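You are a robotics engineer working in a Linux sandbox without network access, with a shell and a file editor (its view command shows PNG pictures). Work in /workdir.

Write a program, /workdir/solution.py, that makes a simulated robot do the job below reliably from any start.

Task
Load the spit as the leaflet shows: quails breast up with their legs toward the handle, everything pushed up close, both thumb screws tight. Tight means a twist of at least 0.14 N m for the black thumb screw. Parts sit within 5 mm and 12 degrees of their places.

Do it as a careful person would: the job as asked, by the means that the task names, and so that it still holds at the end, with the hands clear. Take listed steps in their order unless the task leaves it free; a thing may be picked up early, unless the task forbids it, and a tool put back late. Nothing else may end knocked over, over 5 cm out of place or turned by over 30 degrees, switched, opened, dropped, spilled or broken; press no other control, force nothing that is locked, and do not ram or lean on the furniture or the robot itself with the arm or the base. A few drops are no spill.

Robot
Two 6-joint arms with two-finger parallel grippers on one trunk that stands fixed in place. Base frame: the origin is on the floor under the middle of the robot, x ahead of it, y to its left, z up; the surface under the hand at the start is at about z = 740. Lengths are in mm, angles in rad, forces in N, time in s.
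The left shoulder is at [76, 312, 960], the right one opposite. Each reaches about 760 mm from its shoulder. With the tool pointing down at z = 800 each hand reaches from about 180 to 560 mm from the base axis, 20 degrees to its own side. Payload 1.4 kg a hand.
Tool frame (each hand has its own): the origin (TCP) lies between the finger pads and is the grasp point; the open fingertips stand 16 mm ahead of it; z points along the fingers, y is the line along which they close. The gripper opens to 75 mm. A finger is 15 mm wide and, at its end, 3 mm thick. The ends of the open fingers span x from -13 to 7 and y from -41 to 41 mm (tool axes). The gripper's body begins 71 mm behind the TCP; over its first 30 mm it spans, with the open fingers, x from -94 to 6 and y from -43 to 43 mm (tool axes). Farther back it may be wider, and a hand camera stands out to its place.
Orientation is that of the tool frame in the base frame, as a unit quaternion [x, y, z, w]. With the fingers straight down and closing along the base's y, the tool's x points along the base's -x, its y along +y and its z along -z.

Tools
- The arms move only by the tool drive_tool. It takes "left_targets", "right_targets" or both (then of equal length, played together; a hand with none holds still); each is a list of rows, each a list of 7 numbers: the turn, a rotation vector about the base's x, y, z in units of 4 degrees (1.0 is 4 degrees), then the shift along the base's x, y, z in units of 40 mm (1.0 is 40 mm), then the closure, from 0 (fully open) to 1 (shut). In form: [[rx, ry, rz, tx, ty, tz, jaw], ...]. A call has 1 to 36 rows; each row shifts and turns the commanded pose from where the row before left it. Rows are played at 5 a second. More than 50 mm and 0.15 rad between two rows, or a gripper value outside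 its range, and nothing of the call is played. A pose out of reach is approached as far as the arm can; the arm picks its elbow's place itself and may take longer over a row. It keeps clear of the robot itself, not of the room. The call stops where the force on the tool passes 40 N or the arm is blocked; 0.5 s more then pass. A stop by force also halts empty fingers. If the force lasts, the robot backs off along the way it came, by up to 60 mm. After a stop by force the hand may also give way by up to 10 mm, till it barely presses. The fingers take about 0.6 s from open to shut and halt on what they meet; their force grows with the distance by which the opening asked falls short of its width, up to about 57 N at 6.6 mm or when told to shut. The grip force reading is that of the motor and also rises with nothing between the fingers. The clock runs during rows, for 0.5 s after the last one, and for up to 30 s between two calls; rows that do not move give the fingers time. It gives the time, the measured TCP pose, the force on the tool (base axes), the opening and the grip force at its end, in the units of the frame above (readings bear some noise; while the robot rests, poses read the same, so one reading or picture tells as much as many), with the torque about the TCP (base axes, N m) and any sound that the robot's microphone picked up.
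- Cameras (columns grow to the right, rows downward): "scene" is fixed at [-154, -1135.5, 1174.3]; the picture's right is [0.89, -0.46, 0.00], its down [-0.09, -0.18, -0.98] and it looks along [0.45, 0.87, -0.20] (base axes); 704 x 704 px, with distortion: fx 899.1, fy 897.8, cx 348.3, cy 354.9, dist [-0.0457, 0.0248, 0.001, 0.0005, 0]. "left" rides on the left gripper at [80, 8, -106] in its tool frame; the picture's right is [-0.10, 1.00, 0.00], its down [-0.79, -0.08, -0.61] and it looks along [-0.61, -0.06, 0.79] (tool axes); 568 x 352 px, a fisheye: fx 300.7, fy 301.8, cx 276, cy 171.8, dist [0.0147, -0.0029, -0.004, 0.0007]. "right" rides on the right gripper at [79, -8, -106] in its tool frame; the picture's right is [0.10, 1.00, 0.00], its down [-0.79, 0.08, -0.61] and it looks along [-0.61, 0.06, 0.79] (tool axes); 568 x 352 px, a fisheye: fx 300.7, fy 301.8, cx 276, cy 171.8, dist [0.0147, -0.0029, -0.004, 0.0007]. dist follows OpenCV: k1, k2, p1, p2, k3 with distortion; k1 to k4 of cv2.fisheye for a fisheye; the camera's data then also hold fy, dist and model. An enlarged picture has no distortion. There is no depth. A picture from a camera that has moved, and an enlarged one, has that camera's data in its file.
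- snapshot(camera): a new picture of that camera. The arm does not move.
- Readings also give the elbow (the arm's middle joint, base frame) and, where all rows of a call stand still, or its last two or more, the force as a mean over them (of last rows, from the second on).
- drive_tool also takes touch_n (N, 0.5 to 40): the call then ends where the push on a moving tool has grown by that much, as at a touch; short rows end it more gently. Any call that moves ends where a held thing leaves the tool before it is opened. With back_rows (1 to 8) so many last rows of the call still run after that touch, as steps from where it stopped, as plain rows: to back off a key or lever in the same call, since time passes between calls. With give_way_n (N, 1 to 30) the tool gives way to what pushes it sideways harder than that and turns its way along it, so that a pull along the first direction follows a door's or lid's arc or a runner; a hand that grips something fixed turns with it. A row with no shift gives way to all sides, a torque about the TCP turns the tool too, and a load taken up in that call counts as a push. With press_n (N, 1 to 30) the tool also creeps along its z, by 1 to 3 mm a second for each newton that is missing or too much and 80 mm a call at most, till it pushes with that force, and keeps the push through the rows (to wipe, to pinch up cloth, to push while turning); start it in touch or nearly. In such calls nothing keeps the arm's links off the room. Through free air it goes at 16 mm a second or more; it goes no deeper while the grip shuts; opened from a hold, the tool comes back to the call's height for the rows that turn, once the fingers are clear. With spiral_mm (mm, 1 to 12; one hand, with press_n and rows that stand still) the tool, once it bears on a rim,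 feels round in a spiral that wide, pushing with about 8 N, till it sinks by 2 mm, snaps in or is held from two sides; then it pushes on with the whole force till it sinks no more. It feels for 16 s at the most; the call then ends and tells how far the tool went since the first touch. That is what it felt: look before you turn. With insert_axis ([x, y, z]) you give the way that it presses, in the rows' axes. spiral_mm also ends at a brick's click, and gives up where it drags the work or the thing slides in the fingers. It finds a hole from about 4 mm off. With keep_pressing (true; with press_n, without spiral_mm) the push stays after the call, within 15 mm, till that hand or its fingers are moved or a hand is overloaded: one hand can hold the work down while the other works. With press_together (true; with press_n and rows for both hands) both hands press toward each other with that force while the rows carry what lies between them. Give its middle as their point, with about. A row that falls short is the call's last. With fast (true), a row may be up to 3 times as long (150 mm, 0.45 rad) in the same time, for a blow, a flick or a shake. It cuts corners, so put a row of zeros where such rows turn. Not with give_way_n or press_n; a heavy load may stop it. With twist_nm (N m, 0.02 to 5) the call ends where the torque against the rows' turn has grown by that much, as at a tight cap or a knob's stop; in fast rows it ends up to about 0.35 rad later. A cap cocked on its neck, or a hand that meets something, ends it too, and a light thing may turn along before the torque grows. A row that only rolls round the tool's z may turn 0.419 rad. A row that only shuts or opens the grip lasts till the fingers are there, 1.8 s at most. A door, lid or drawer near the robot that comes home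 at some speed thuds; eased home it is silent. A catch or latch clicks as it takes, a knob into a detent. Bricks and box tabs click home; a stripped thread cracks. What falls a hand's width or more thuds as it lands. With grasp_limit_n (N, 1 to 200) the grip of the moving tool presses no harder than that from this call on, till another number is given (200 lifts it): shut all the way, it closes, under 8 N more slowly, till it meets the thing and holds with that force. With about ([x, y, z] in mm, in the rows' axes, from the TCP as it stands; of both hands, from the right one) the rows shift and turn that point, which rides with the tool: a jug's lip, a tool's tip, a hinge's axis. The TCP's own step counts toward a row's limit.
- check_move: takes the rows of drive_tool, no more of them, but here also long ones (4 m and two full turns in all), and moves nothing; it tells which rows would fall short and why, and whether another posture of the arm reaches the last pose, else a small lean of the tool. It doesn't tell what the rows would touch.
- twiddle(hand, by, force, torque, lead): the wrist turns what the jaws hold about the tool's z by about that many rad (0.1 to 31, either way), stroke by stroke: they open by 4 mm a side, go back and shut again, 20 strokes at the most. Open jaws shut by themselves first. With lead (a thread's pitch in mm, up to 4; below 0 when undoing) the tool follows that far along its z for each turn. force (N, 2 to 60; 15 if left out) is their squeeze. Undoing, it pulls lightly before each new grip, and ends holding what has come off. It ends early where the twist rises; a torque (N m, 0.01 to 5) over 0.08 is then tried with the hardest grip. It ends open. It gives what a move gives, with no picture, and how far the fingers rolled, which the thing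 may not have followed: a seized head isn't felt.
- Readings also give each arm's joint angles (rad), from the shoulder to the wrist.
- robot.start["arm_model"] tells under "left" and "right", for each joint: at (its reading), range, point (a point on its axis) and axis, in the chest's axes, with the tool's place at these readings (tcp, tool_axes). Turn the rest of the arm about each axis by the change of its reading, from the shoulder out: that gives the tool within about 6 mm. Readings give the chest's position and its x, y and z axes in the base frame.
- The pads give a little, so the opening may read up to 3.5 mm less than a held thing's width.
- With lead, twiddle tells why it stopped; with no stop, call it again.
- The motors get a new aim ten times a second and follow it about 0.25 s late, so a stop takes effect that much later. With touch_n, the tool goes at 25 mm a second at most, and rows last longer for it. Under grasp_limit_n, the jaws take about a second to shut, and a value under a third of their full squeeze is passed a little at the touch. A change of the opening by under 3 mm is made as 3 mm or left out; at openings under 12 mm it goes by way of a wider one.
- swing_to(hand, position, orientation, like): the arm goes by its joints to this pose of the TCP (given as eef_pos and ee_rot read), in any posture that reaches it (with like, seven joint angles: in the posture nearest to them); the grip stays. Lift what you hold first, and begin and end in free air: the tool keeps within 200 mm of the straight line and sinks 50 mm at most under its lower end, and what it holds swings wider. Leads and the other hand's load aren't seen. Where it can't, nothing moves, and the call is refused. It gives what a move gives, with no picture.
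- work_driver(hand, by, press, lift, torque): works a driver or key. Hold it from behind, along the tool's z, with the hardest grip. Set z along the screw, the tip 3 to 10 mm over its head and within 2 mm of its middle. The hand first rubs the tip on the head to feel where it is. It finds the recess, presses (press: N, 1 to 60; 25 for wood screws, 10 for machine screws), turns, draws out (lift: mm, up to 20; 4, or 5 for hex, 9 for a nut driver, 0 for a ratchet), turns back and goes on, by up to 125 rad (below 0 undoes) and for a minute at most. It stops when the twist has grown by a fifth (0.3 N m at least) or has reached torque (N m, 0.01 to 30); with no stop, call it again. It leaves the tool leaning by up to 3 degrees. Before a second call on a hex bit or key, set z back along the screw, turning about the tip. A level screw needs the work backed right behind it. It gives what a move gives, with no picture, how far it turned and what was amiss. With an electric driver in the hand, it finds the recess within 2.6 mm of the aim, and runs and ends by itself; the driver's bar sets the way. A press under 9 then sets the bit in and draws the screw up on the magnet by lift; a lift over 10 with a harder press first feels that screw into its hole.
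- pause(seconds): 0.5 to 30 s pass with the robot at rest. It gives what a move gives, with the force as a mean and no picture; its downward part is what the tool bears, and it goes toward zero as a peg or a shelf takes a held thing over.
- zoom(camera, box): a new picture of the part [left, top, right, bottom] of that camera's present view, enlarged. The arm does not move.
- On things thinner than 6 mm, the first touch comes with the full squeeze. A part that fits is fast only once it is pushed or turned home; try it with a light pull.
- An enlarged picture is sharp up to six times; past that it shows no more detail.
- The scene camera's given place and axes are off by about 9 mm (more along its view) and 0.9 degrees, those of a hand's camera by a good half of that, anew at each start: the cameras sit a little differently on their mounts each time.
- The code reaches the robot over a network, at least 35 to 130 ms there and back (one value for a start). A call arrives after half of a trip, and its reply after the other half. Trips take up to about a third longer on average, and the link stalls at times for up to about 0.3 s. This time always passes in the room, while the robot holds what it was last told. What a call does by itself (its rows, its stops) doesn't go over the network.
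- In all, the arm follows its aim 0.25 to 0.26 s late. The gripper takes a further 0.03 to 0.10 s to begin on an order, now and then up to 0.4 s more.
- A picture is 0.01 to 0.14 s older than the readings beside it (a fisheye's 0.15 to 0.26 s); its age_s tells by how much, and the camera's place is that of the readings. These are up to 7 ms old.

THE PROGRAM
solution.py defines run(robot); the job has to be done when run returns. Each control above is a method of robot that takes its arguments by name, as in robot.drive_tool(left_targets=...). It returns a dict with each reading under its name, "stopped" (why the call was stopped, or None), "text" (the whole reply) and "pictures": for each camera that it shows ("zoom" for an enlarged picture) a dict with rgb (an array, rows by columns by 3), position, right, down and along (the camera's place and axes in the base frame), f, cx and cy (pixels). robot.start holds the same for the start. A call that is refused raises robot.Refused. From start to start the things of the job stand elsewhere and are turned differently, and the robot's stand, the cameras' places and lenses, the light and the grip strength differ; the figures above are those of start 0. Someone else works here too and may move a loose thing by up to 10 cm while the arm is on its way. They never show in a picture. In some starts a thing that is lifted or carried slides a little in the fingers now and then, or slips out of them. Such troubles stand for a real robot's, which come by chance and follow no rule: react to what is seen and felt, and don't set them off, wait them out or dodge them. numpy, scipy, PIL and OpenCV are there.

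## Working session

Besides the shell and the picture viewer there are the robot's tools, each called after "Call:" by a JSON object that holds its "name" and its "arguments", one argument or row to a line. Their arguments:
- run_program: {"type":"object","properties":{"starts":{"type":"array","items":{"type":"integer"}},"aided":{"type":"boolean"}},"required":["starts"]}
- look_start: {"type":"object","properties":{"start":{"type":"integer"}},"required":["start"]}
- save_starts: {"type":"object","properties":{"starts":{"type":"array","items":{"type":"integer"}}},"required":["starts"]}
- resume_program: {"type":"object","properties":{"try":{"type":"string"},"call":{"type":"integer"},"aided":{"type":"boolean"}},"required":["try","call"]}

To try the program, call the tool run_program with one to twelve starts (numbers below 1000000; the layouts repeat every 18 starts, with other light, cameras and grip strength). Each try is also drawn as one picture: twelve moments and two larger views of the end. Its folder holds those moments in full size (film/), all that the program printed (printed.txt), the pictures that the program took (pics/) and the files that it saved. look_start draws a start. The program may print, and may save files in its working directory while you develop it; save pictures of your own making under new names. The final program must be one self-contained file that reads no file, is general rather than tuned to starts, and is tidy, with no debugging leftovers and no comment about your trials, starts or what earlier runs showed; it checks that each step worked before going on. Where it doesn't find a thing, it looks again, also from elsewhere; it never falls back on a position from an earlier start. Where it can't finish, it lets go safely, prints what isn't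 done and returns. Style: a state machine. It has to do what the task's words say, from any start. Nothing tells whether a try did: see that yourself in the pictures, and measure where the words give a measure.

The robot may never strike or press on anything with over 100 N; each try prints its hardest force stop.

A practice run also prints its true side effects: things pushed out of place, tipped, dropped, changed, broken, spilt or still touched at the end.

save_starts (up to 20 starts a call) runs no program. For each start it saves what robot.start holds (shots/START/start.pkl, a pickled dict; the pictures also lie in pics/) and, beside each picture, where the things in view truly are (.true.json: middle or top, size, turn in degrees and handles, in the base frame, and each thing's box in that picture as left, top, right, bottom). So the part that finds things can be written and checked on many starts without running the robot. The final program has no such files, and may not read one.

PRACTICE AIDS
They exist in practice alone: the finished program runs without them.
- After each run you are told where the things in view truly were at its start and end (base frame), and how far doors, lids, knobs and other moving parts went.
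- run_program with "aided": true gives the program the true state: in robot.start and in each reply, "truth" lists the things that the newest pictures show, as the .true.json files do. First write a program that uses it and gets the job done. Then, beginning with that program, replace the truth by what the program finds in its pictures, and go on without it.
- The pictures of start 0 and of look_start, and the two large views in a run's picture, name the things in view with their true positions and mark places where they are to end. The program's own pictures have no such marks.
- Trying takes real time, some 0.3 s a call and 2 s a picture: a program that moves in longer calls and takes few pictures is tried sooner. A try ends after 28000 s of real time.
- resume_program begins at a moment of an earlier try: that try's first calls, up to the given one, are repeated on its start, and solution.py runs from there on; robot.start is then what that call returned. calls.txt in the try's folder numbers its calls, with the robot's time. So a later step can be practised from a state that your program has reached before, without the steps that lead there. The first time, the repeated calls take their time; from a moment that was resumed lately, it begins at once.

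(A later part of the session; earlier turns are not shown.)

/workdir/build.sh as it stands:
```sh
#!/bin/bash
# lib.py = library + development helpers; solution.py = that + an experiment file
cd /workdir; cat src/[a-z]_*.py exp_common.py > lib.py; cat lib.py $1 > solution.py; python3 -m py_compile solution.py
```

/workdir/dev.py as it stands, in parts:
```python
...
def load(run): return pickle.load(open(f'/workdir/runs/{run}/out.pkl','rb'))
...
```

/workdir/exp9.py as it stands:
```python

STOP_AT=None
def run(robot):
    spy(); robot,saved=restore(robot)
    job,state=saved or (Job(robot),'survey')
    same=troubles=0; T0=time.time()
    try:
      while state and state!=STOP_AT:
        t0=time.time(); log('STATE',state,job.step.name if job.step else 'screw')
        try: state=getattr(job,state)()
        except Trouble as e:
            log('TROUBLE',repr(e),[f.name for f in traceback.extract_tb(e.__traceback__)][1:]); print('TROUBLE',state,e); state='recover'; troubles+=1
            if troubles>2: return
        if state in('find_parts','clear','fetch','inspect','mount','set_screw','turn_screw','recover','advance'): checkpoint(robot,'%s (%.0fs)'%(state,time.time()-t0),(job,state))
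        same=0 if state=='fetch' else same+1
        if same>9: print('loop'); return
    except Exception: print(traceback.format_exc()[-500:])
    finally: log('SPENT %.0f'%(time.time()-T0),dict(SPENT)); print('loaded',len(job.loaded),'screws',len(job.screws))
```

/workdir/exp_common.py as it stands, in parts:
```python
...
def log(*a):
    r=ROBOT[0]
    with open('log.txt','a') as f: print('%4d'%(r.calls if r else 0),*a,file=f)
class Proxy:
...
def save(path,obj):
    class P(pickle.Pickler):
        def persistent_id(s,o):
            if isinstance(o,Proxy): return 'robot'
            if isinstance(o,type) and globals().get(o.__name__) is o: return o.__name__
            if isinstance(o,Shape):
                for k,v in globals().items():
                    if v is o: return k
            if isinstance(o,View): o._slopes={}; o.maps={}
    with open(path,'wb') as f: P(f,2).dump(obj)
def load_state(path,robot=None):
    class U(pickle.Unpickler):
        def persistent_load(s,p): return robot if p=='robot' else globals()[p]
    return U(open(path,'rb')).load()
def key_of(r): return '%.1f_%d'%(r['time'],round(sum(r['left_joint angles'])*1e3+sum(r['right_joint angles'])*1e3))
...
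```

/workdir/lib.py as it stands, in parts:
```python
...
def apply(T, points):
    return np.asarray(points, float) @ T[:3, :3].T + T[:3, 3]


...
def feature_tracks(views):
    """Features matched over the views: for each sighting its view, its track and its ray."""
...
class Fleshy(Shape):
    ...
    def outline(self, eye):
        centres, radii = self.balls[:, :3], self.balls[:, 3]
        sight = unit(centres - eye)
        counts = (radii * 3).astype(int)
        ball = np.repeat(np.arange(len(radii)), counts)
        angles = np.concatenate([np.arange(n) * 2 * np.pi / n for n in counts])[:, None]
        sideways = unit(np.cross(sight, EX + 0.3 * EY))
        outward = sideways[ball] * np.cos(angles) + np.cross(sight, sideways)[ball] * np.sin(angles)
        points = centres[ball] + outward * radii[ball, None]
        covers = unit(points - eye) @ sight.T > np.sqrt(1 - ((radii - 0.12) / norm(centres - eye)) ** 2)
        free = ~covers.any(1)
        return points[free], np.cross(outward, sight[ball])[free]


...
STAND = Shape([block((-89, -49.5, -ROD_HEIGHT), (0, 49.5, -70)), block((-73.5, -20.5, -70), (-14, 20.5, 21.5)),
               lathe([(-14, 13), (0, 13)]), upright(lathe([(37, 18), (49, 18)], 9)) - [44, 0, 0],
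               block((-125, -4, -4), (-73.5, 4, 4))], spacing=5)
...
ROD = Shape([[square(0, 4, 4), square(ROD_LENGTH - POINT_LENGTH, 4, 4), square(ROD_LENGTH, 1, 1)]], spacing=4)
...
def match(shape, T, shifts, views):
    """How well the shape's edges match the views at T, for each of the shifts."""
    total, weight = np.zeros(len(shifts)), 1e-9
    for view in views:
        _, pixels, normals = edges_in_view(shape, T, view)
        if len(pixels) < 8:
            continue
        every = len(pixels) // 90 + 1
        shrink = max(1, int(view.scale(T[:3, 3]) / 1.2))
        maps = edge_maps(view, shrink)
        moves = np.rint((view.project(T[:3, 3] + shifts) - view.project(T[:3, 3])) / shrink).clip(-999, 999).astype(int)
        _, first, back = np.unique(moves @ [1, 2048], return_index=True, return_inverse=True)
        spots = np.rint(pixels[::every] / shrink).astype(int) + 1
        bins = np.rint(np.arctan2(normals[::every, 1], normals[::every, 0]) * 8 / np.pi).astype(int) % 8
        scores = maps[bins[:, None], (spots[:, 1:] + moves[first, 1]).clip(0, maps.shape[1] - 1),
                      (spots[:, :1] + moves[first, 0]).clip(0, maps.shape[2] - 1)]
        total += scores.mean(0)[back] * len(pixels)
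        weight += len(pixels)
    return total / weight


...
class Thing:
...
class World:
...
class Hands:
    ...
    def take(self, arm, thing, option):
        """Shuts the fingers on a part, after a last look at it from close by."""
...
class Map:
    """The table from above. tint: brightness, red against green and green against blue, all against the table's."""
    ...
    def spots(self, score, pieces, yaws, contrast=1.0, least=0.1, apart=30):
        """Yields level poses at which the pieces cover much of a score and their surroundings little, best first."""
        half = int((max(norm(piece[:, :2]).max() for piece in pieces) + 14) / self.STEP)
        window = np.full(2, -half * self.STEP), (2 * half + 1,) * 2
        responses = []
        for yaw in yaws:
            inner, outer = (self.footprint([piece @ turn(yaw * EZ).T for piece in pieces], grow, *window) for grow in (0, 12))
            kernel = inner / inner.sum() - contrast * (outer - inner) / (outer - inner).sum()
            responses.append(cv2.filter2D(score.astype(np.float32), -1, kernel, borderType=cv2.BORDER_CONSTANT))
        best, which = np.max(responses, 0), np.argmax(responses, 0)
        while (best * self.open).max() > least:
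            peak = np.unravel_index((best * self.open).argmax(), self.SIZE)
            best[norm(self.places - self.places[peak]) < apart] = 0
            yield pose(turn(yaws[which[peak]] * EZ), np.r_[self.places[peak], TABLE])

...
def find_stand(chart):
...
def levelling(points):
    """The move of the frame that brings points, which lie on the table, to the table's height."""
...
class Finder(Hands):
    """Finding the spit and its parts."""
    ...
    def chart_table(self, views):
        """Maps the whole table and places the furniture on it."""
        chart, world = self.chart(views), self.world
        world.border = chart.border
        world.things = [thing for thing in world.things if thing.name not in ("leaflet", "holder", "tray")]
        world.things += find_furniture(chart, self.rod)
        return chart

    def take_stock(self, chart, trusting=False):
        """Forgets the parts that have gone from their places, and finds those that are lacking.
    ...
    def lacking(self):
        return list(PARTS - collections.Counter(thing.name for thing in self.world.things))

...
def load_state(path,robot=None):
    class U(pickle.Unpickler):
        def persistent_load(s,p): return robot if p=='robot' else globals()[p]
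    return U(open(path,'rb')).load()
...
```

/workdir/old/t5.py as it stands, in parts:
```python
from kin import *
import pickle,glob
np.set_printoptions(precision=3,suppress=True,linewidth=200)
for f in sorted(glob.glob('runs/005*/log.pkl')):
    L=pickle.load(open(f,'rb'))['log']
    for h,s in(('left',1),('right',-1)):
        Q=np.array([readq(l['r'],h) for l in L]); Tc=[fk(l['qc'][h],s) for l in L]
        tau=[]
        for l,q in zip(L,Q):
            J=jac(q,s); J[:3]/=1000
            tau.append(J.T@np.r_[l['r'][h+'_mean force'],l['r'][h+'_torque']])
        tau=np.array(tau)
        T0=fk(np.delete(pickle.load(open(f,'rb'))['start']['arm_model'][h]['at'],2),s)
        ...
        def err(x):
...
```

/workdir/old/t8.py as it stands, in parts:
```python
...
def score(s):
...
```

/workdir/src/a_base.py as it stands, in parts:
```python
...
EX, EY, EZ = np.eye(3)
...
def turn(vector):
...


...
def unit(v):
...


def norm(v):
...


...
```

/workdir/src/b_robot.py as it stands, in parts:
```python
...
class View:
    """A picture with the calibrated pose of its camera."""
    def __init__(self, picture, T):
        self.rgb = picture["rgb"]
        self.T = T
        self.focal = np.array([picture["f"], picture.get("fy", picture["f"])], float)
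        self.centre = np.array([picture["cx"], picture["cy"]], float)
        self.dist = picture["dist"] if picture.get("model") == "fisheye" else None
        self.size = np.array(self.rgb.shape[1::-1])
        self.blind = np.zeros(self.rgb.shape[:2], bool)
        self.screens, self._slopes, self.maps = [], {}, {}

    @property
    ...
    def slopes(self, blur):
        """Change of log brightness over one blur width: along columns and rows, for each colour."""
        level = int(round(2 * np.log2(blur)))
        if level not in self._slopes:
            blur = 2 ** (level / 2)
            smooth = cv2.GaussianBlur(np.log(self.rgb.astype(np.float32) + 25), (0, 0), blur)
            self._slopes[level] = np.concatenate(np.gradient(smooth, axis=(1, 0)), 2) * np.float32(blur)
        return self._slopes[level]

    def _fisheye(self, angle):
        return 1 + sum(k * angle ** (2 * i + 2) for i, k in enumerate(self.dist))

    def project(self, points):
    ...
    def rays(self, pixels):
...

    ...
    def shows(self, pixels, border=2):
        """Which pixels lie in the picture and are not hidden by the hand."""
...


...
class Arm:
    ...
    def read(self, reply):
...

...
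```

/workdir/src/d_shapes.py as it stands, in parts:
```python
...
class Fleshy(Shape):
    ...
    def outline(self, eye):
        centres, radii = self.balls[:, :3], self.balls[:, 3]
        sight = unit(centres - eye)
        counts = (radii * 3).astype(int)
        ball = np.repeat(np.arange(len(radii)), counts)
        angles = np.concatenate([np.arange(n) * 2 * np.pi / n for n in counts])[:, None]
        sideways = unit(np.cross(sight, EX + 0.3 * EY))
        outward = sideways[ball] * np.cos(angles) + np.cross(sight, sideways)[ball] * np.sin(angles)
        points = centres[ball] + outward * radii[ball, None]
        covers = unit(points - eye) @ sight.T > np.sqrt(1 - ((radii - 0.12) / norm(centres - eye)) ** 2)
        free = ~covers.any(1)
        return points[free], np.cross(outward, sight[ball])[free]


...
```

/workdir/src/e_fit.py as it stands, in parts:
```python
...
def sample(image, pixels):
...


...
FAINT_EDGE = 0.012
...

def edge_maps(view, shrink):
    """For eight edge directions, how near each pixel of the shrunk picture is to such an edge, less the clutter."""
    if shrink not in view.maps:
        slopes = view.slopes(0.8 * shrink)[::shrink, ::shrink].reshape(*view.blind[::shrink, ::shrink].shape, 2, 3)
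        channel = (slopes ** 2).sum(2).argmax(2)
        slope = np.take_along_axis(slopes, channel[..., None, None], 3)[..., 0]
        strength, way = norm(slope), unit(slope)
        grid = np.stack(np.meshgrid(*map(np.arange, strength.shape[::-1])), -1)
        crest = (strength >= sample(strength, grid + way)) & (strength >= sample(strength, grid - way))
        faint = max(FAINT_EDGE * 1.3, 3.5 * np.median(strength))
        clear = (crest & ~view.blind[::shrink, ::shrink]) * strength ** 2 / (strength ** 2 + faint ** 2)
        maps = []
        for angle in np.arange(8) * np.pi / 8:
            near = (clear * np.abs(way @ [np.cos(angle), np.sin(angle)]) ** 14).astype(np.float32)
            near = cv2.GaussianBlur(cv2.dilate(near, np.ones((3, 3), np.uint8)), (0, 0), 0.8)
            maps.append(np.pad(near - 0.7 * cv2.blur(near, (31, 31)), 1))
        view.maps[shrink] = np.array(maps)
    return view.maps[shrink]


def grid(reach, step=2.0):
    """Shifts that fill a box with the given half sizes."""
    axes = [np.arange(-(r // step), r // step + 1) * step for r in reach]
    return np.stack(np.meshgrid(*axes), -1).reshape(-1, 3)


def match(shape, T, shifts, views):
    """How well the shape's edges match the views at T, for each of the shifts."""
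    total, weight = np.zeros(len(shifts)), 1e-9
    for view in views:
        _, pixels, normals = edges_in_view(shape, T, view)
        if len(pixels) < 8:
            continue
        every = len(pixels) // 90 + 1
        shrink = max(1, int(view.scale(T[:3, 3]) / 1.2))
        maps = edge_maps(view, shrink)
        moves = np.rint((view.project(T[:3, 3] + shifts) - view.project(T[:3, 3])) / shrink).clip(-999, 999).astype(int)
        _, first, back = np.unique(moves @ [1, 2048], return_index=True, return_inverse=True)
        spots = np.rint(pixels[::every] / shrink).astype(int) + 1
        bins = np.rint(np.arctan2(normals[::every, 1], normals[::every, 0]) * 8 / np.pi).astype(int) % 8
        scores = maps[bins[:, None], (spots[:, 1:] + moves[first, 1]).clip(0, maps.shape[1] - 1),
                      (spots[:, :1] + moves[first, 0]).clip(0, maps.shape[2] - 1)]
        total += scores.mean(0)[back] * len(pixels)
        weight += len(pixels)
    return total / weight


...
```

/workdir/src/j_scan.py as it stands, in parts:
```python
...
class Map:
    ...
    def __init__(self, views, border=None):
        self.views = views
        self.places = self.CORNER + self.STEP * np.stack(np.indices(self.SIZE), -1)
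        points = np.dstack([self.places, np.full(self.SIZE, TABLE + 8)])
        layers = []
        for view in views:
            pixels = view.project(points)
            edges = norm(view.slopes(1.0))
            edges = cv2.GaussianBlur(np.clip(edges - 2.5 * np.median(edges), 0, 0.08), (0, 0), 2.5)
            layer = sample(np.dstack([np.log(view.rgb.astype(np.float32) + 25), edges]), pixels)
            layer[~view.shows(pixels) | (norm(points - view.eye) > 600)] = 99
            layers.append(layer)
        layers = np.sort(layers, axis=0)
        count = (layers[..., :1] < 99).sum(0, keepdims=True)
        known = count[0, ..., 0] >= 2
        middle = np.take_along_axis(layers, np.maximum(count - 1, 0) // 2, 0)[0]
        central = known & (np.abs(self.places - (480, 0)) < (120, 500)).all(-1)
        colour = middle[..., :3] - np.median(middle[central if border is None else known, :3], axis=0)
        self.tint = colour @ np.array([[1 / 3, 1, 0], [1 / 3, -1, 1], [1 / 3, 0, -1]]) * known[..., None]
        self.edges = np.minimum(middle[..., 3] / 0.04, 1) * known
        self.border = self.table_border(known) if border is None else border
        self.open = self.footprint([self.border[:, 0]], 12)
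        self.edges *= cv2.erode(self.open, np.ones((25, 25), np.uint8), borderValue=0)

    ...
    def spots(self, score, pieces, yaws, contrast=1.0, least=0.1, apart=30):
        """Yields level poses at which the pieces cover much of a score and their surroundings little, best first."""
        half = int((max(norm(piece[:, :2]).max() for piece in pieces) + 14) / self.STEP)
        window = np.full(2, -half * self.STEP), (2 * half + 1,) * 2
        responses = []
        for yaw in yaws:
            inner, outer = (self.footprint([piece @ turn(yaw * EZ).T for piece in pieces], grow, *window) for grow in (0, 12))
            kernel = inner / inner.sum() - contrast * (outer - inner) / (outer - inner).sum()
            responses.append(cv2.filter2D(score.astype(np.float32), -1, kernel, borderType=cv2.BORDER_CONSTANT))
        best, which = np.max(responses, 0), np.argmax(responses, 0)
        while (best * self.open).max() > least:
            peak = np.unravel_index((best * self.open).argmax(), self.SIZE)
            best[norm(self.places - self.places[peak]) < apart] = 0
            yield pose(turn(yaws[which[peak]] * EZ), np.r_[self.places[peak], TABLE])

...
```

```bash
cd /workdir && for d in runs/0{1,2,3,4}*; do f=$(ls -tr $d/pics 2>/dev/null | head -1); echo $d start $(stat -c %y $d/solution.py | cut -c12-19) firstpic $(stat -c %y $d/pics/$f 2>/dev/null| cut -c12-19) end $(stat -c %y $d/calls.txt | cut -c12-19) $(tail -1 $d/calls.txt); done | tail -36; nproc; free -g | head -2
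```

```text
runs/024_start8 start 04:28:17 firstpic 00:00:00 end 00:00:00 181 274.5 s zoom
runs/025_start8 start 05:29:36 firstpic 00:00:00 end 00:00:00 389 651.7 s zoom
runs/026_start8 start 05:31:28 firstpic 00:00:00 end 00:00:00 396 667.2 s pause
runs/027_start8 start 05:32:55 firstpic 00:00:00 end 00:00:00 428 725.3 s snapshot
runs/028_start8 start 05:41:46 firstpic 00:00:00 end 00:00:00 453 753.0 s pause
runs/029_start8 start 05:45:21 firstpic 00:00:00 end 00:00:00 442 754.7 s pause
runs/030_start8 start 05:48:00 firstpic 00:00:00 end 00:00:00 447 757.5 s zoom
runs/031_start8 start 06:00:54 firstpic 00:00:00 end 00:00:00 472 788.4 s zoom
runs/032_start8 start 06:03:15 firstpic 00:00:00 end 00:00:00 550 969.4 s drive_tool
runs/033_start8 start 06:09:47 firstpic 00:00:00 end 00:00:00 567 1053.9 s zoom
runs/034_start8 start 06:20:32 firstpic 00:00:00 end 00:00:00 592 1027.4 s snapshot
runs/035_start8 start 06:36:10 firstpic 00:00:00 end 00:00:00 424 694.4 s snapshot
runs/036_start8 start 07:10:05 firstpic 00:00:00 end 00:00:00 626 921.0 s drive_tool
runs/037_start8 start 07:24:12 firstpic 00:00:00 end 00:00:00 160 279.2 s drive_tool
runs/038_start0 start 07:50:26 firstpic 00:00:00 end 00:00:00 90 130.0 s snapshot
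runs/038_start1 start 07:50:55 firstpic 00:00:00 end 00:00:00 90 123.8 s snapshot
runs/038_start2 start 07:51:18 firstpic 00:00:00 end 00:00:00 90 125.5 s snapshot
runs/038_start3 start 07:50:26 firstpic 00:00:00 end 00:00:00 90 124.1 s snapshot
runs/038_start4 start 07:50:54 firstpic 00:00:00 end 00:00:00 90 126.5 s snapshot
runs/038_start5 start 07:50:50 firstpic 00:00:00 end 00:00:00 90 132.3 s snapshot
runs/038_start6 start 07:50:26 firstpic 00:00:00 end 00:00:00 90 127.8 s snapshot
runs/038_start7 start 07:50:54 firstpic 00:00:00 end 00:00:00 90 127.2 s snapshot
runs/038_start8 start 07:50:26 firstpic 00:00:00 end 00:00:00 90 129.9 s snapshot
runs/039_start10 start 07:57:56 firstpic 00:00:00 end 00:00:00 90 125.9 s snapshot
runs/039_start11 start 07:57:27 firstpic 00:00:00 end 00:00:00 90 129.0 s snapshot
runs/039_start12 start 07:57:27 firstpic 00:00:00 end 00:00:00 90 131.3 s snapshot
runs/039_start13 start 07:57:54 firstpic 00:00:00 end 00:00:00 90 125.8 s snapshot
runs/039_start14 start 07:57:56 firstpic 00:00:00 end 00:00:00 90 124.1 s snapshot
runs/039_start15 start 07:58:23 firstpic 00:00:00 end 00:00:00 90 134.2 s snapshot
runs/039_start16 start 07:57:55 firstpic 00:00:00 end 00:00:00 90 134.9 s snapshot
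runs/039_start17 start 07:57:27 firstpic 00:00:00 end 00:00:00 90 129.5 s snapshot
runs/039_start9 start 07:57:28 firstpic 00:00:00 end 00:00:00 90 126.4 s snapshot
runs/040_start7 start 08:47:56 firstpic 00:00:00 end 00:00:00 90 137.1 s drive_tool
runs/041_start7 start 08:52:28 firstpic 00:00:00 end 00:00:00 108 172.8 s zoom
runs/042_start7 start 08:59:25 firstpic 00:00:00 end 00:00:00 262 540.3 s zoom
runs/043_start7 start 09:29:52 firstpic 00:00:00 end 00:00:00 921 1577.8 s drive_tool
2
               total        used        free      shared  buff/cache   available
Mem:               3           0           3           0           0           3
```

```bash
cd /workdir && cat t5.py; ls -la surveys | head -8; cat /sys/fs/cgroup/memory.max 2>/dev/null; free -m; grep -n "" start0/pics/000_left.json | head -30 | cut -c1-150; df -h /workdir | tail -1; du -sh runs state surveys
```

```text
from layouts import *
import lib
for s in map(int,sys.argv[1:]):
    t0=time.time()
    D=load_state(f'surveys/{s}.pkl'); views=[x[3] for x in D['shots']]; S=find_stand(Map(views)); G=levelling(apply(S,[(0,0,-80)])); S=G@S
    for v in views: v.T=G@v.T
    job=Finder.__new__(Finder); job.world=World(); job.rod=Thing('rod',ROD,S); job.world.things+=[Thing('stand',STAND,S),job.rod]
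    L=layout(s); off=S[:3,3]-L.rod.place; truth=[(t.name,t.place+off,t.T) for t in L.world.named(*PARTS)]
    near=lambda P,names=PARTS:min([(norm((p-P)[:2]),n,T) for n,p,T in truth if n in names],key=lambda e:e[0])
    out=[]
    def close(place,*a): out.append('CLOSE(%s %.0f)'%near(place)[1::-1]); return None
    job.close_views=close; idf=job.identify
    def identify(spot,names,vs):
        if vs is None:
            d,n,T=near(spot); return (0.7 if d<32 and n in names else 0),1,Thing(n,kind_of(n).shape,shifted(T,off))
        f,lead,th=idf(spot,names,vs); d,n,T=near(th.place,[th.name]); ok=d<12 and min(norm(difference(T@a,th.T)[:3]) if th.name not in('screw','bearing','handle') else 0 for a in kind_of(th.name).alike)<.2
        acc=f>kind_of(th.name).sure+.1 and lead>.08
        if acc or ok or f>.45: out.append('%s%s %.2f%s'%('' if ok else 'FALSE' if acc else 'f:',th.name[:2],f,'' if acc else '?'))
        return f,lead,th
    job.identify=identify
    job.take_stock(job.chart_table(views)); print(s,*out,'LACK' if job.lacking() else '',job.lacking() or '','%.0fs'%(time.time()-t0),flush=True)
total 697108
drwxr-xr-x  2 agent agent     4096 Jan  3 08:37 .
drwxr-xr-x 12 agent agent     4096 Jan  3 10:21 ..
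-rw-r--r--  1 agent agent 39790588 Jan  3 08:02 0.pkl
-rw-r--r--  1 agent agent 38420505 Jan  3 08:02 1.pkl
-rw-r--r--  1 agent agent 35038805 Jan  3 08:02 10.pkl
-rw-r--r--  1 agent agent 38372105 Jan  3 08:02 11.pkl
-rw-r--r--  1 agent agent 37737385 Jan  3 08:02 12.pkl
               total        used        free      shared  buff/cache   available
Mem:            3984         338        3647          13         226        3646
Swap:              0           0           0
1:{"position": [169.8, 488.7, 1116.7], "right": [0.0812, 0.9966, 0.0072], "down": [0.7936, -0.069, 0.6045], "along": [0.603, -0.0435, -0.7966], "f": 3
/dev/vda        252G  5.6G   76G   7% /
2.4G	runs
954M	state
681M	surveys
```

```bash
cd /workdir && cat > t5m.py <<'E'
import resource,sys,cProfile,pstats
def rss(): return resource.getrusage(resource.RUSAGE_SELF).ru_maxrss//1024
from layouts import *
print('import',rss())
s=int(sys.argv[1])
D=load_state(f'surveys/{s}.pkl'); views=[x[3] for x in D['shots']]; print('loaded',rss())
t0=time.time(); feature_tracks(views); print('tracks',rss(),time.time()-t0)
t0=time.time(); S=find_stand(Map(views)); print('stand',rss(),time.time()-t0)
G=levelling(apply(S,[(0,0,-80)])); S=G@S
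for v in views: v.T=G@v.T
job=Finder.__new__(Finder); job.world=World(); job.rod=Thing('rod',ROD,S); job.world.things+=[Thing('stand',STAND,S),job.rod]
t0=time.time(); ch=job.chart_table(views); print('chart',rss(),time.time()-t0)
job.close_views=lambda *a:views[:1]
pr=cProfile.Profile(); pr.enable(); job.take_stock(ch,True); pr.disable(); print('stock',rss(),job.lacking())
pstats.Stats(pr).sort_stats('tottime').print_stats(12)
E
./build.sh exp9.py; python3 t5m.py 7 | cut -c1-150
```

```text
import 80
loaded 130
tracks 172 17.128851413726807
stand 773 7.0022971630096436
chart 885 9.471680164337158
stock 885 []
         3371519 function calls (3362547 primitive calls) in 40.757 seconds

   Ordered by: internal time
   List reduced from 283 to 12 due to restriction <12>

   ncalls  tottime  percall  cumtime  percall filename:lineno(function)
     1533    6.547    0.004    8.550    0.006 /workdir/lib.py:768(outline)
      403    6.365    0.016   22.958    0.057 /workdir/lib.py:943(match)
   219205    5.235    0.000    5.235    0.000 {method 'reduce' of 'numpy.ufunc' objects}
    13340    4.537    0.000    7.355    0.001 /workdir/lib.py:742(hides)
    26590    2.000    0.000    4.837    0.000 /workdir/lib.py:200(project)
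     5964    1.382    0.000    1.382    0.000 {built-in method numpy._core._multiarray_umath.c_einsum}
   132950    0.931    0.000    0.931    0.000 /workdir/lib.py:198(<genexpr>)
     2821    0.857    0.000    0.857    0.000 {method 'argsort' of 'numpy.ndarray' objects}
       78    0.829    0.011   16.585    0.213 /workdir/lib.py:878(fit)
     2982    0.711    0.000    3.264    0.001 /workdir/lib.py:858(edge_offsets)
```

```bash
cd /workdir && rm -rf old/src_ctx6 && cp -r src old/src_ctx6 && python3 - <<'E'
import re
def sub(path,a,b,n=1):
    s=open(path).read(); assert s.count(a)>=1,(path,a[:60]); open(path,'w').write(s.replace(a,b) if n==0 else s.replace(a,b,n))
A='src/a_base.py'
sub(A,"        self.screens, self._slopes, self.maps = [], {}, {}\n","        self.screens = []\n")
sub(A,'''        level = int(round(2 * np.log2(blur)))
        if level not in self._slopes:
            blur = 2 ** (level / 2)
            smooth = cv2.GaussianBlur(np.log(self.rgb.astype(np.float32) + 25), (0, 0), blur)
            self._slopes[level] = np.concatenate(np.gradient(smooth, axis=(1, 0)), 2) * np.float32(blur)
        return self._slopes[level]
''','''        return self._slopes(2 ** (round(2 * np.log2(blur)) / 2))

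    @functools.lru_cache(maxsize=10)
    def _slopes(self, blur):
        smooth = cv2.GaussianBlur(np.log(self.rgb.astype(np.float32) + 25), (0, 0), blur)
        return np.concatenate([cv2.Sobel(smooth, -1, *way, ksize=1, scale=blur / 2) for way in ((1, 0), (0, 1))], 2)
''')
E_='src/e_fit.py'
s=open(E_).read()
a=s.index('def edge_maps'); b=s.index('def grid(')
s=s[:a]+'''@functools.lru_cache(maxsize=14)
def edge_maps(view, shrink):
    """For eight edge directions, how near each pixel of the shrunk picture is to such an edge, less the clutter."""
    blind = view.blind[::shrink, ::shrink]
    slopes = view.slopes(0.9 * shrink)[::shrink, ::shrink].reshape(*blind.shape, 2, 3)
    channel = (slopes ** 2).sum(2).argmax(2)
    slope = np.take_along_axis(slopes, channel[..., None, None], 3)[..., 0]
    strength, angle = cv2.cartToPolar(slope[..., 0], slope[..., 1])
    pixels = np.stack(np.meshgrid(*map(np.arange, blind.shape[::-1])), -1)
    way = np.dstack([np.cos(angle), np.sin(angle)])
    crest = (strength >= sample(strength, pixels + way)) & (strength >= sample(strength, pixels - way))
    faint = max(FAINT_EDGE * 1.3, 3.5 * float(np.median(strength)))
    clear = (crest & ~blind) * strength ** 2 / (strength ** 2 + faint ** 2)
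    maps = []
    for k in range(8):
        near = clear * cv2.pow(np.cos(angle - k * np.pi / 8), 14)
        near = cv2.GaussianBlur(cv2.dilate(near, np.ones((3, 3), np.uint8)), (0, 0), 0.8)
        maps.append(np.pad(100 * (near - 0.7 * cv2.blur(near, (31, 31))), 1).round().astype(np.int8))
    return np.array(maps)


'''+s[b:]
s=s.replace('''        spots = np.rint(pixels[::every] / shrink).astype(int) + 1
''','''        spots, moves = np.rint(pixels[::every] / shrink).astype(np.int32) + 1, moves[first].astype(np.int32)
''').replace('''        scores = maps[bins[:, None], (spots[:, 1:] + moves[first, 1]).clip(0, maps.shape[1] - 1),
                      (spots[:, :1] + moves[first, 0]).clip(0, maps.shape[2] - 1)]
        total += scores.mean(0)[back] * len(pixels)
''','''        _, height, width = maps.shape
        rows = (spots[:, 1:] + moves[:, 1]).clip(0, height - 1) + (bins[:, None] * height).astype(np.int32)
        scores = maps.take(rows * width + (spots[:, :1] + moves[:, 0]).clip(0, width - 1))
        total += scores.sum(0, dtype=np.int32)[back] * (0.01 * len(pixels) / len(spots))
''')
open(E_,'w').write(s)
J='src/j_scan.py'
s=open(J).read()
a=s.index('        layers = []\n'); b=s.index('        central = known')
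s=s[:a]+'''        layers = np.full((*self.SIZE, 4, len(views)), 255, np.uint8)
        for k, view in enumerate(views):
            near = norm(points - view.eye) < 600
            pixels = np.full((*self.SIZE, 2), -1.0)
            pixels[near] = view.project(points[near])
            edges = norm(view.slopes(1.0))
            edges = cv2.GaussianBlur(np.clip(edges - 2.5 * np.median(edges), 0, 0.08), (0, 0), 2.5)
            shown = view.shows(pixels)
            layers[shown, :, k] = sample(np.dstack([view.rgb, 2500 * edges]), pixels)[shown].round()
        layers.sort(kind="stable")
        count = (layers[..., 3:, :] < 255).sum(-1, keepdims=True)
        known = count[..., 0, 0] >= 2
        middle = np.take_along_axis(layers, np.maximum(count - 1, 0) // 2, -1)[..., 0].astype(np.float32)
        colour = np.log(middle[..., :3] + 25)
'''+s[b:]
s=s.replace("        colour = middle[..., :3] - np.median(middle[central if border is None else known, :3], axis=0)\n","        colour -= np.median(colour[central if border is None else known], axis=0)\n")
s=s.replace("np.minimum(middle[..., 3] / 0.04, 1) * known","np.minimum(middle[..., 3] / 100, 1) * known")
s=s.replace('''        responses = []
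        for yaw in yaws:
''','''        best, which = np.zeros(self.SIZE, np.float32), np.zeros(self.SIZE)
        for yaw in yaws:
''').replace('''            responses.append(cv2.filter2D(score.astype(np.float32), -1, kernel, borderType=cv2.BORDER_CONSTANT))
        best, which = np.max(responses, 0), np.argmax(responses, 0)
''','''            response = cv2.filter2D(score.astype(np.float32), -1, kernel, borderType=cv2.BORDER_CONSTANT)
            best, which = np.maximum(best, response), np.where(response > best, yaw, which)
''').replace("turn(yaws[which[peak]] * EZ)","turn(which[peak] * EZ)")
open(J,'w').write(s)
# cheaper outlines and hiding
D='src/d_shapes.py'
sub(D,'''        covers = unit(points - eye) @ sight.T > np.sqrt(1 - ((radii - 0.12) / norm(centres - eye)) ** 2)
        free = ~covers.any(1)
''','''        rays, limits = unit(points - eye), np.sqrt(1 - ((radii - 0.12) / norm(centres - eye)) ** 2)
        free = np.arange(len(points))
        for some in (slice(None, None, 6), slice(None)):
            free = free[~(rays[free] @ sight[some].T > limits[some]).any(1)]
''')
sub('exp_common.py',"            if isinstance(o,View): o._slopes={}; o.maps={}\n","")
sub('exp_common.py',"        return U(open(path,'rb')).load()" if 0 else "    return U(open(path,'rb')).load()","    r=U(open(path,'rb')).load()\n    return r")
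E
cat >> exp_common.py <<'E'
View.__setstate__=lambda s,d:s.__dict__.update({k:v for k,v in d.items() if k not in('_slopes','maps')})
E
./build.sh exp9.py; python3 t5m.py 7 | cut -c1-150
```

```text
import 80
loaded 130
tracks 172 8.88525104522705Traceback (most recent call last):
  File "<stdin>", line 5, in <module>
  File "<stdin>", line 3, in sub
AssertionError: ('src/a_base.py', '        self.screens, self._slopes, self.maps = [], {}, {}\n')
Traceback (most recent call last):
  File "/workdir/t5m.py", line 8, in <module>
    t0=time.time(); S=find_stand(Map(views)); print('stand',rss(),time.time()-t0)
                                 ~~~^^^^^^^
  File "/workdir/lib.py", line 1475, in __init__
    edges = norm(view.slopes(1.0))
                 ~~~~~~~~~~~^^^^^
  File "/workdir/lib.py", line 191, in slopes
    if level not in self._slopes:
                    ^^^^^^^^^^^^
AttributeError: 'View' object has no attribute '_slopes'. Did you mean: 'slopes'?
```

```bash
cd /workdir && cat e.py | head -20; cat > e.py <<'E'
import glob
def files(): return sorted(glob.glob('/workdir/src/*.py'))
def sub(a,b,path=None,all=False):
    hits=[f for f in ([path] if path else files()) if a in open(f).read()]
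    assert len(hits)==1 or (all and hits),(hits,a[:70])
    for f in hits:
        s=open(f).read(); assert all or s.count(a)==1,('many',a[:70]); open(f,'w').write(s.replace(a,b))
def cut(a,b,new):
    """replace from a up to (not including) b"""
    hits=[f for f in files() if a in open(f).read()]; assert len(hits)==1,(hits,a[:70])
    s=open(hits[0]).read(); assert s.count(a)==1,('many',a); i=s.index(a); j=s.index(b,i+1) if b else len(s); open(hits[0],'w').write(s[:i]+new+s[j:])
E
python3 - <<'E'
from e import *
sub("        self.screens, self._slopes, self.maps = [], {}, {}\n","        self.screens = []\n")
cut("        level = int(round(2 * np.log2(blur)))","    def _fisheye",'''        return self._slopes(2 ** (round(2 * np.log2(blur)) / 2))

    @functools.lru_cache(maxsize=10)
    def _slopes(self, blur):
        smooth = cv2.GaussianBlur(np.log(self.rgb.astype(np.float32) + 25), (0, 0), blur)
        return np.concatenate([cv2.Sobel(smooth, -1, *way, ksize=1, scale=blur / 2) for way in ((1, 0), (0, 1))], 2)

''')
cut('def edge_maps','def grid(','''@functools.lru_cache(maxsize=14)
def edge_maps(view, shrink):
    """For eight edge directions, how near each pixel of the shrunk picture is to such an edge, less the clutter."""
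    blind = view.blind[::shrink, ::shrink]
    slopes = view.slopes(0.9 * shrink)[::shrink, ::shrink].reshape(*blind.shape, 2, 3)
    channel = (slopes ** 2).sum(2).argmax(2)
    slope = np.take_along_axis(slopes, channel[..., None, None], 3)[..., 0]
    strength, angle = cv2.cartToPolar(slope[..., 0], slope[..., 1])
    pixels = np.stack(np.meshgrid(*map(np.arange, blind.shape[::-1])), -1)
    way = np.dstack([np.cos(angle), np.sin(angle)])
    crest = (strength >= sample(strength, pixels + way)) & (strength >= sample(strength, pixels - way))
    faint = max(FAINT_EDGE * 1.3, 3.5 * float(np.median(strength)))
    clear = (crest & ~blind) * strength ** 2 / (strength ** 2 + faint ** 2)
    maps = []
    for k in range(8):
        near = clear * cv2.pow(np.cos(angle - k * np.pi / 8), 14)
        near = cv2.GaussianBlur(cv2.dilate(near, np.ones((3, 3), np.uint8)), (0, 0), 0.8)
        maps.append(np.pad(100 * (near - 0.7 * cv2.blur(near, (31, 31))), 1).round().astype(np.int8))
    return np.array(maps)


''')
sub('''        spots = np.rint(pixels[::every] / shrink).astype(int) + 1
''','''        spots, moves = np.rint(pixels[::every] / shrink).astype(np.int32) + 1, moves[first].astype(np.int32)
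''')
cut('''        scores = maps[bins[:, None]''','''        weight += len(pixels)''','''        _, height, width = maps.shape
        rows = (spots[:, 1:] + moves[:, 1]).clip(0, height - 1) + (bins[:, None] * height).astype(np.int32)
        scores = maps.take(rows * width + (spots[:, :1] + moves[:, 0]).clip(0, width - 1))
        total += scores.sum(0, dtype=np.int32)[back] * (0.01 * len(pixels) / len(spots))
''')
cut('        layers = []\n','        central = known','''        layers = np.full((*self.SIZE, 4, len(views)), 255, np.uint8)
        for k, view in enumerate(views):
            near = norm(points - view.eye) < 600
            pixels = np.full((*self.SIZE, 2), -1.0)
            pixels[near] = view.project(points[near])
            edges = norm(view.slopes(1.0))
            edges = cv2.GaussianBlur(np.clip(edges - 2.5 * np.median(edges), 0, 0.08), (0, 0), 2.5)
            shown = view.shows(pixels)
            layers[shown, :, k] = sample(np.dstack([view.rgb, 2500 * edges]), pixels)[shown].round()
        layers.sort(kind="stable")
        count = (layers[..., 3:, :] < 255).sum(-1, keepdims=True)
        known = count[..., 0, 0] >= 2
        middle = np.take_along_axis(layers, np.maximum(count - 1, 0) // 2, -1)[..., 0].astype(np.float32)
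        colour = np.log(middle[..., :3] + 25)
''')
sub("        colour = middle[..., :3] - np.median(middle[central if border is None else known, :3], axis=0)\n","        colour -= np.median(colour[central if border is None else known], axis=0)\n")
sub("np.minimum(middle[..., 3] / 0.04, 1) * known","np.minimum(middle[..., 3] / 100, 1) * known")
sub('''        responses = []
''','''        best, which = np.zeros(self.SIZE, np.float32), np.zeros(self.SIZE)
''')
cut('''            responses.append(''','        while (best','''            response = cv2.filter2D(score.astype(np.float32), -1, kernel, borderType=cv2.BORDER_CONSTANT)
            best, which = np.maximum(best, response), np.where(response > best, yaw, which)
''')
sub("turn(yaws[which[peak]] * EZ)","turn(which[peak] * EZ)")
cut("        covers = unit(points - eye) @ sight.T","        return points[free]",'''        rays, limits = unit(points - eye), np.sqrt(1 - ((radii - 0.12) / norm(centres - eye)) ** 2)
        free = np.arange(len(points))
        for some in (slice(None, None, 6), slice(None)):
            free = free[~(rays[free] @ sight[some].T > limits[some]).any(1)]
''')
sub("            if isinstance(o,View): o._slopes={}; o.maps={}\n","",'exp_common.py')
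E
./build.sh exp9.py; python3 t5m.py 7 | cut -c1-150
```

```text
def back(T,d): return shifted(T,-d*T[:3,2])
def get(W,n): return [t for t in W.things if t.name==n]
def locate_rod(S):
    W=S['W']; rod,stand=get(W,'rod')[0],get(W,'stand')[0]
    T,fo=search(STAND,[rod.T],grid([14,14,8]),S['stand_views'],[.02,.02,.03,8,8,8])
    E,fo=search(ROD_END,[T@pose(None,[448,0,0])],grid([14,16,12]),S['tip_views'],[.02,.02,.03,8,8,8])
    x=unit(E[:3,3]-T[:3,3]); R=axes_from(np.cross(EZ,x),np.cross(x,np.cross(EZ,x)))
    S['L']=norm(E[:3,3]-T[:3,3]); rod.put(pose(R,T[:3,3])); stand.put(rod.T); W.table=T[2,3]-80
def observe(W,arm,thing,size,n=3,spread=(.03,.03,.1,5,5,5),rolls=(0,)):
    vs=W.look(arm,thing.place,size,n,[thing])
    T,f=search(thing.shape,[thing.T@pose(turn(r*EX)) for r in rolls],grid([10,10,8]),vs,spread)
    print('observe',thing.name,dif(T,thing.T),round(f,2)); thing.put(T); return vs
def pick(W,arm,thing,grasp,opening,force,size=70,tag='p'):
    arm.opening=opening; arm.set_fingers(opening)
    W.travel(arm,arm.reach(back(thing.T@grasp,30)))
    v=arm.zoom(thing.place,size)
    T,f=fit(thing.shape,thing.T,[v],[.01,.01,.02,1,1,1],view_slack=.05); print('pregrasp',dif(T,thing.T),round(f,2)); pic(tag+'_pre',v,[(thing.shape,T)])
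    goal=T@grasp
    arm.glide(back(goal,12)); arm.settle(back(goal,12),1.5,3,goal[:3,2]); arm.glide(goal,5); m=arm.settle(goal,1.2,4)
    print('at grasp',dif(arm.tool,goal))
import 81
loaded 130
tracks 173 9.054522275924683
stand 266 3.1636803150177
chart 291 4.869162321090698
stock 291 []
         3382184 function calls (3373212 primitive calls) in 20.820 seconds

   Ordered by: internal time
   List reduced from 281 to 12 due to restriction <12>

   ncalls  tottime  percall  cumtime  percall filename:lineno(function)
   220664    3.605    0.000    3.605    0.000 {method 'reduce' of 'numpy.ufunc' objects}
     1533    2.505    0.002    3.601    0.002 /workdir/lib.py:768(outline)
    13340    2.445    0.000    4.341    0.000 /workdir/lib.py:742(hides)
      403    1.473    0.004   11.542    0.029 /workdir/lib.py:946(match)
    26590    1.071    0.000    2.632    0.000 /workdir/lib.py:200(project)
     2857    0.756    0.000    0.756    0.000 {method 'take' of 'numpy.ndarray' objects}
     5964    0.682    0.000    0.682    0.000 {built-in method numpy._core._multiarray_umath.c_einsum}
     2821    0.585    0.000    0.585    0.000 {method 'argsort' of 'numpy.ndarray' objects}
   132950    0.495    0.000    0.495    0.000 /workdir/lib.py:198(<genexpr>)
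       78    0.440    0.006    8.592    0.110 /workdir/lib.py:880(fit)
```

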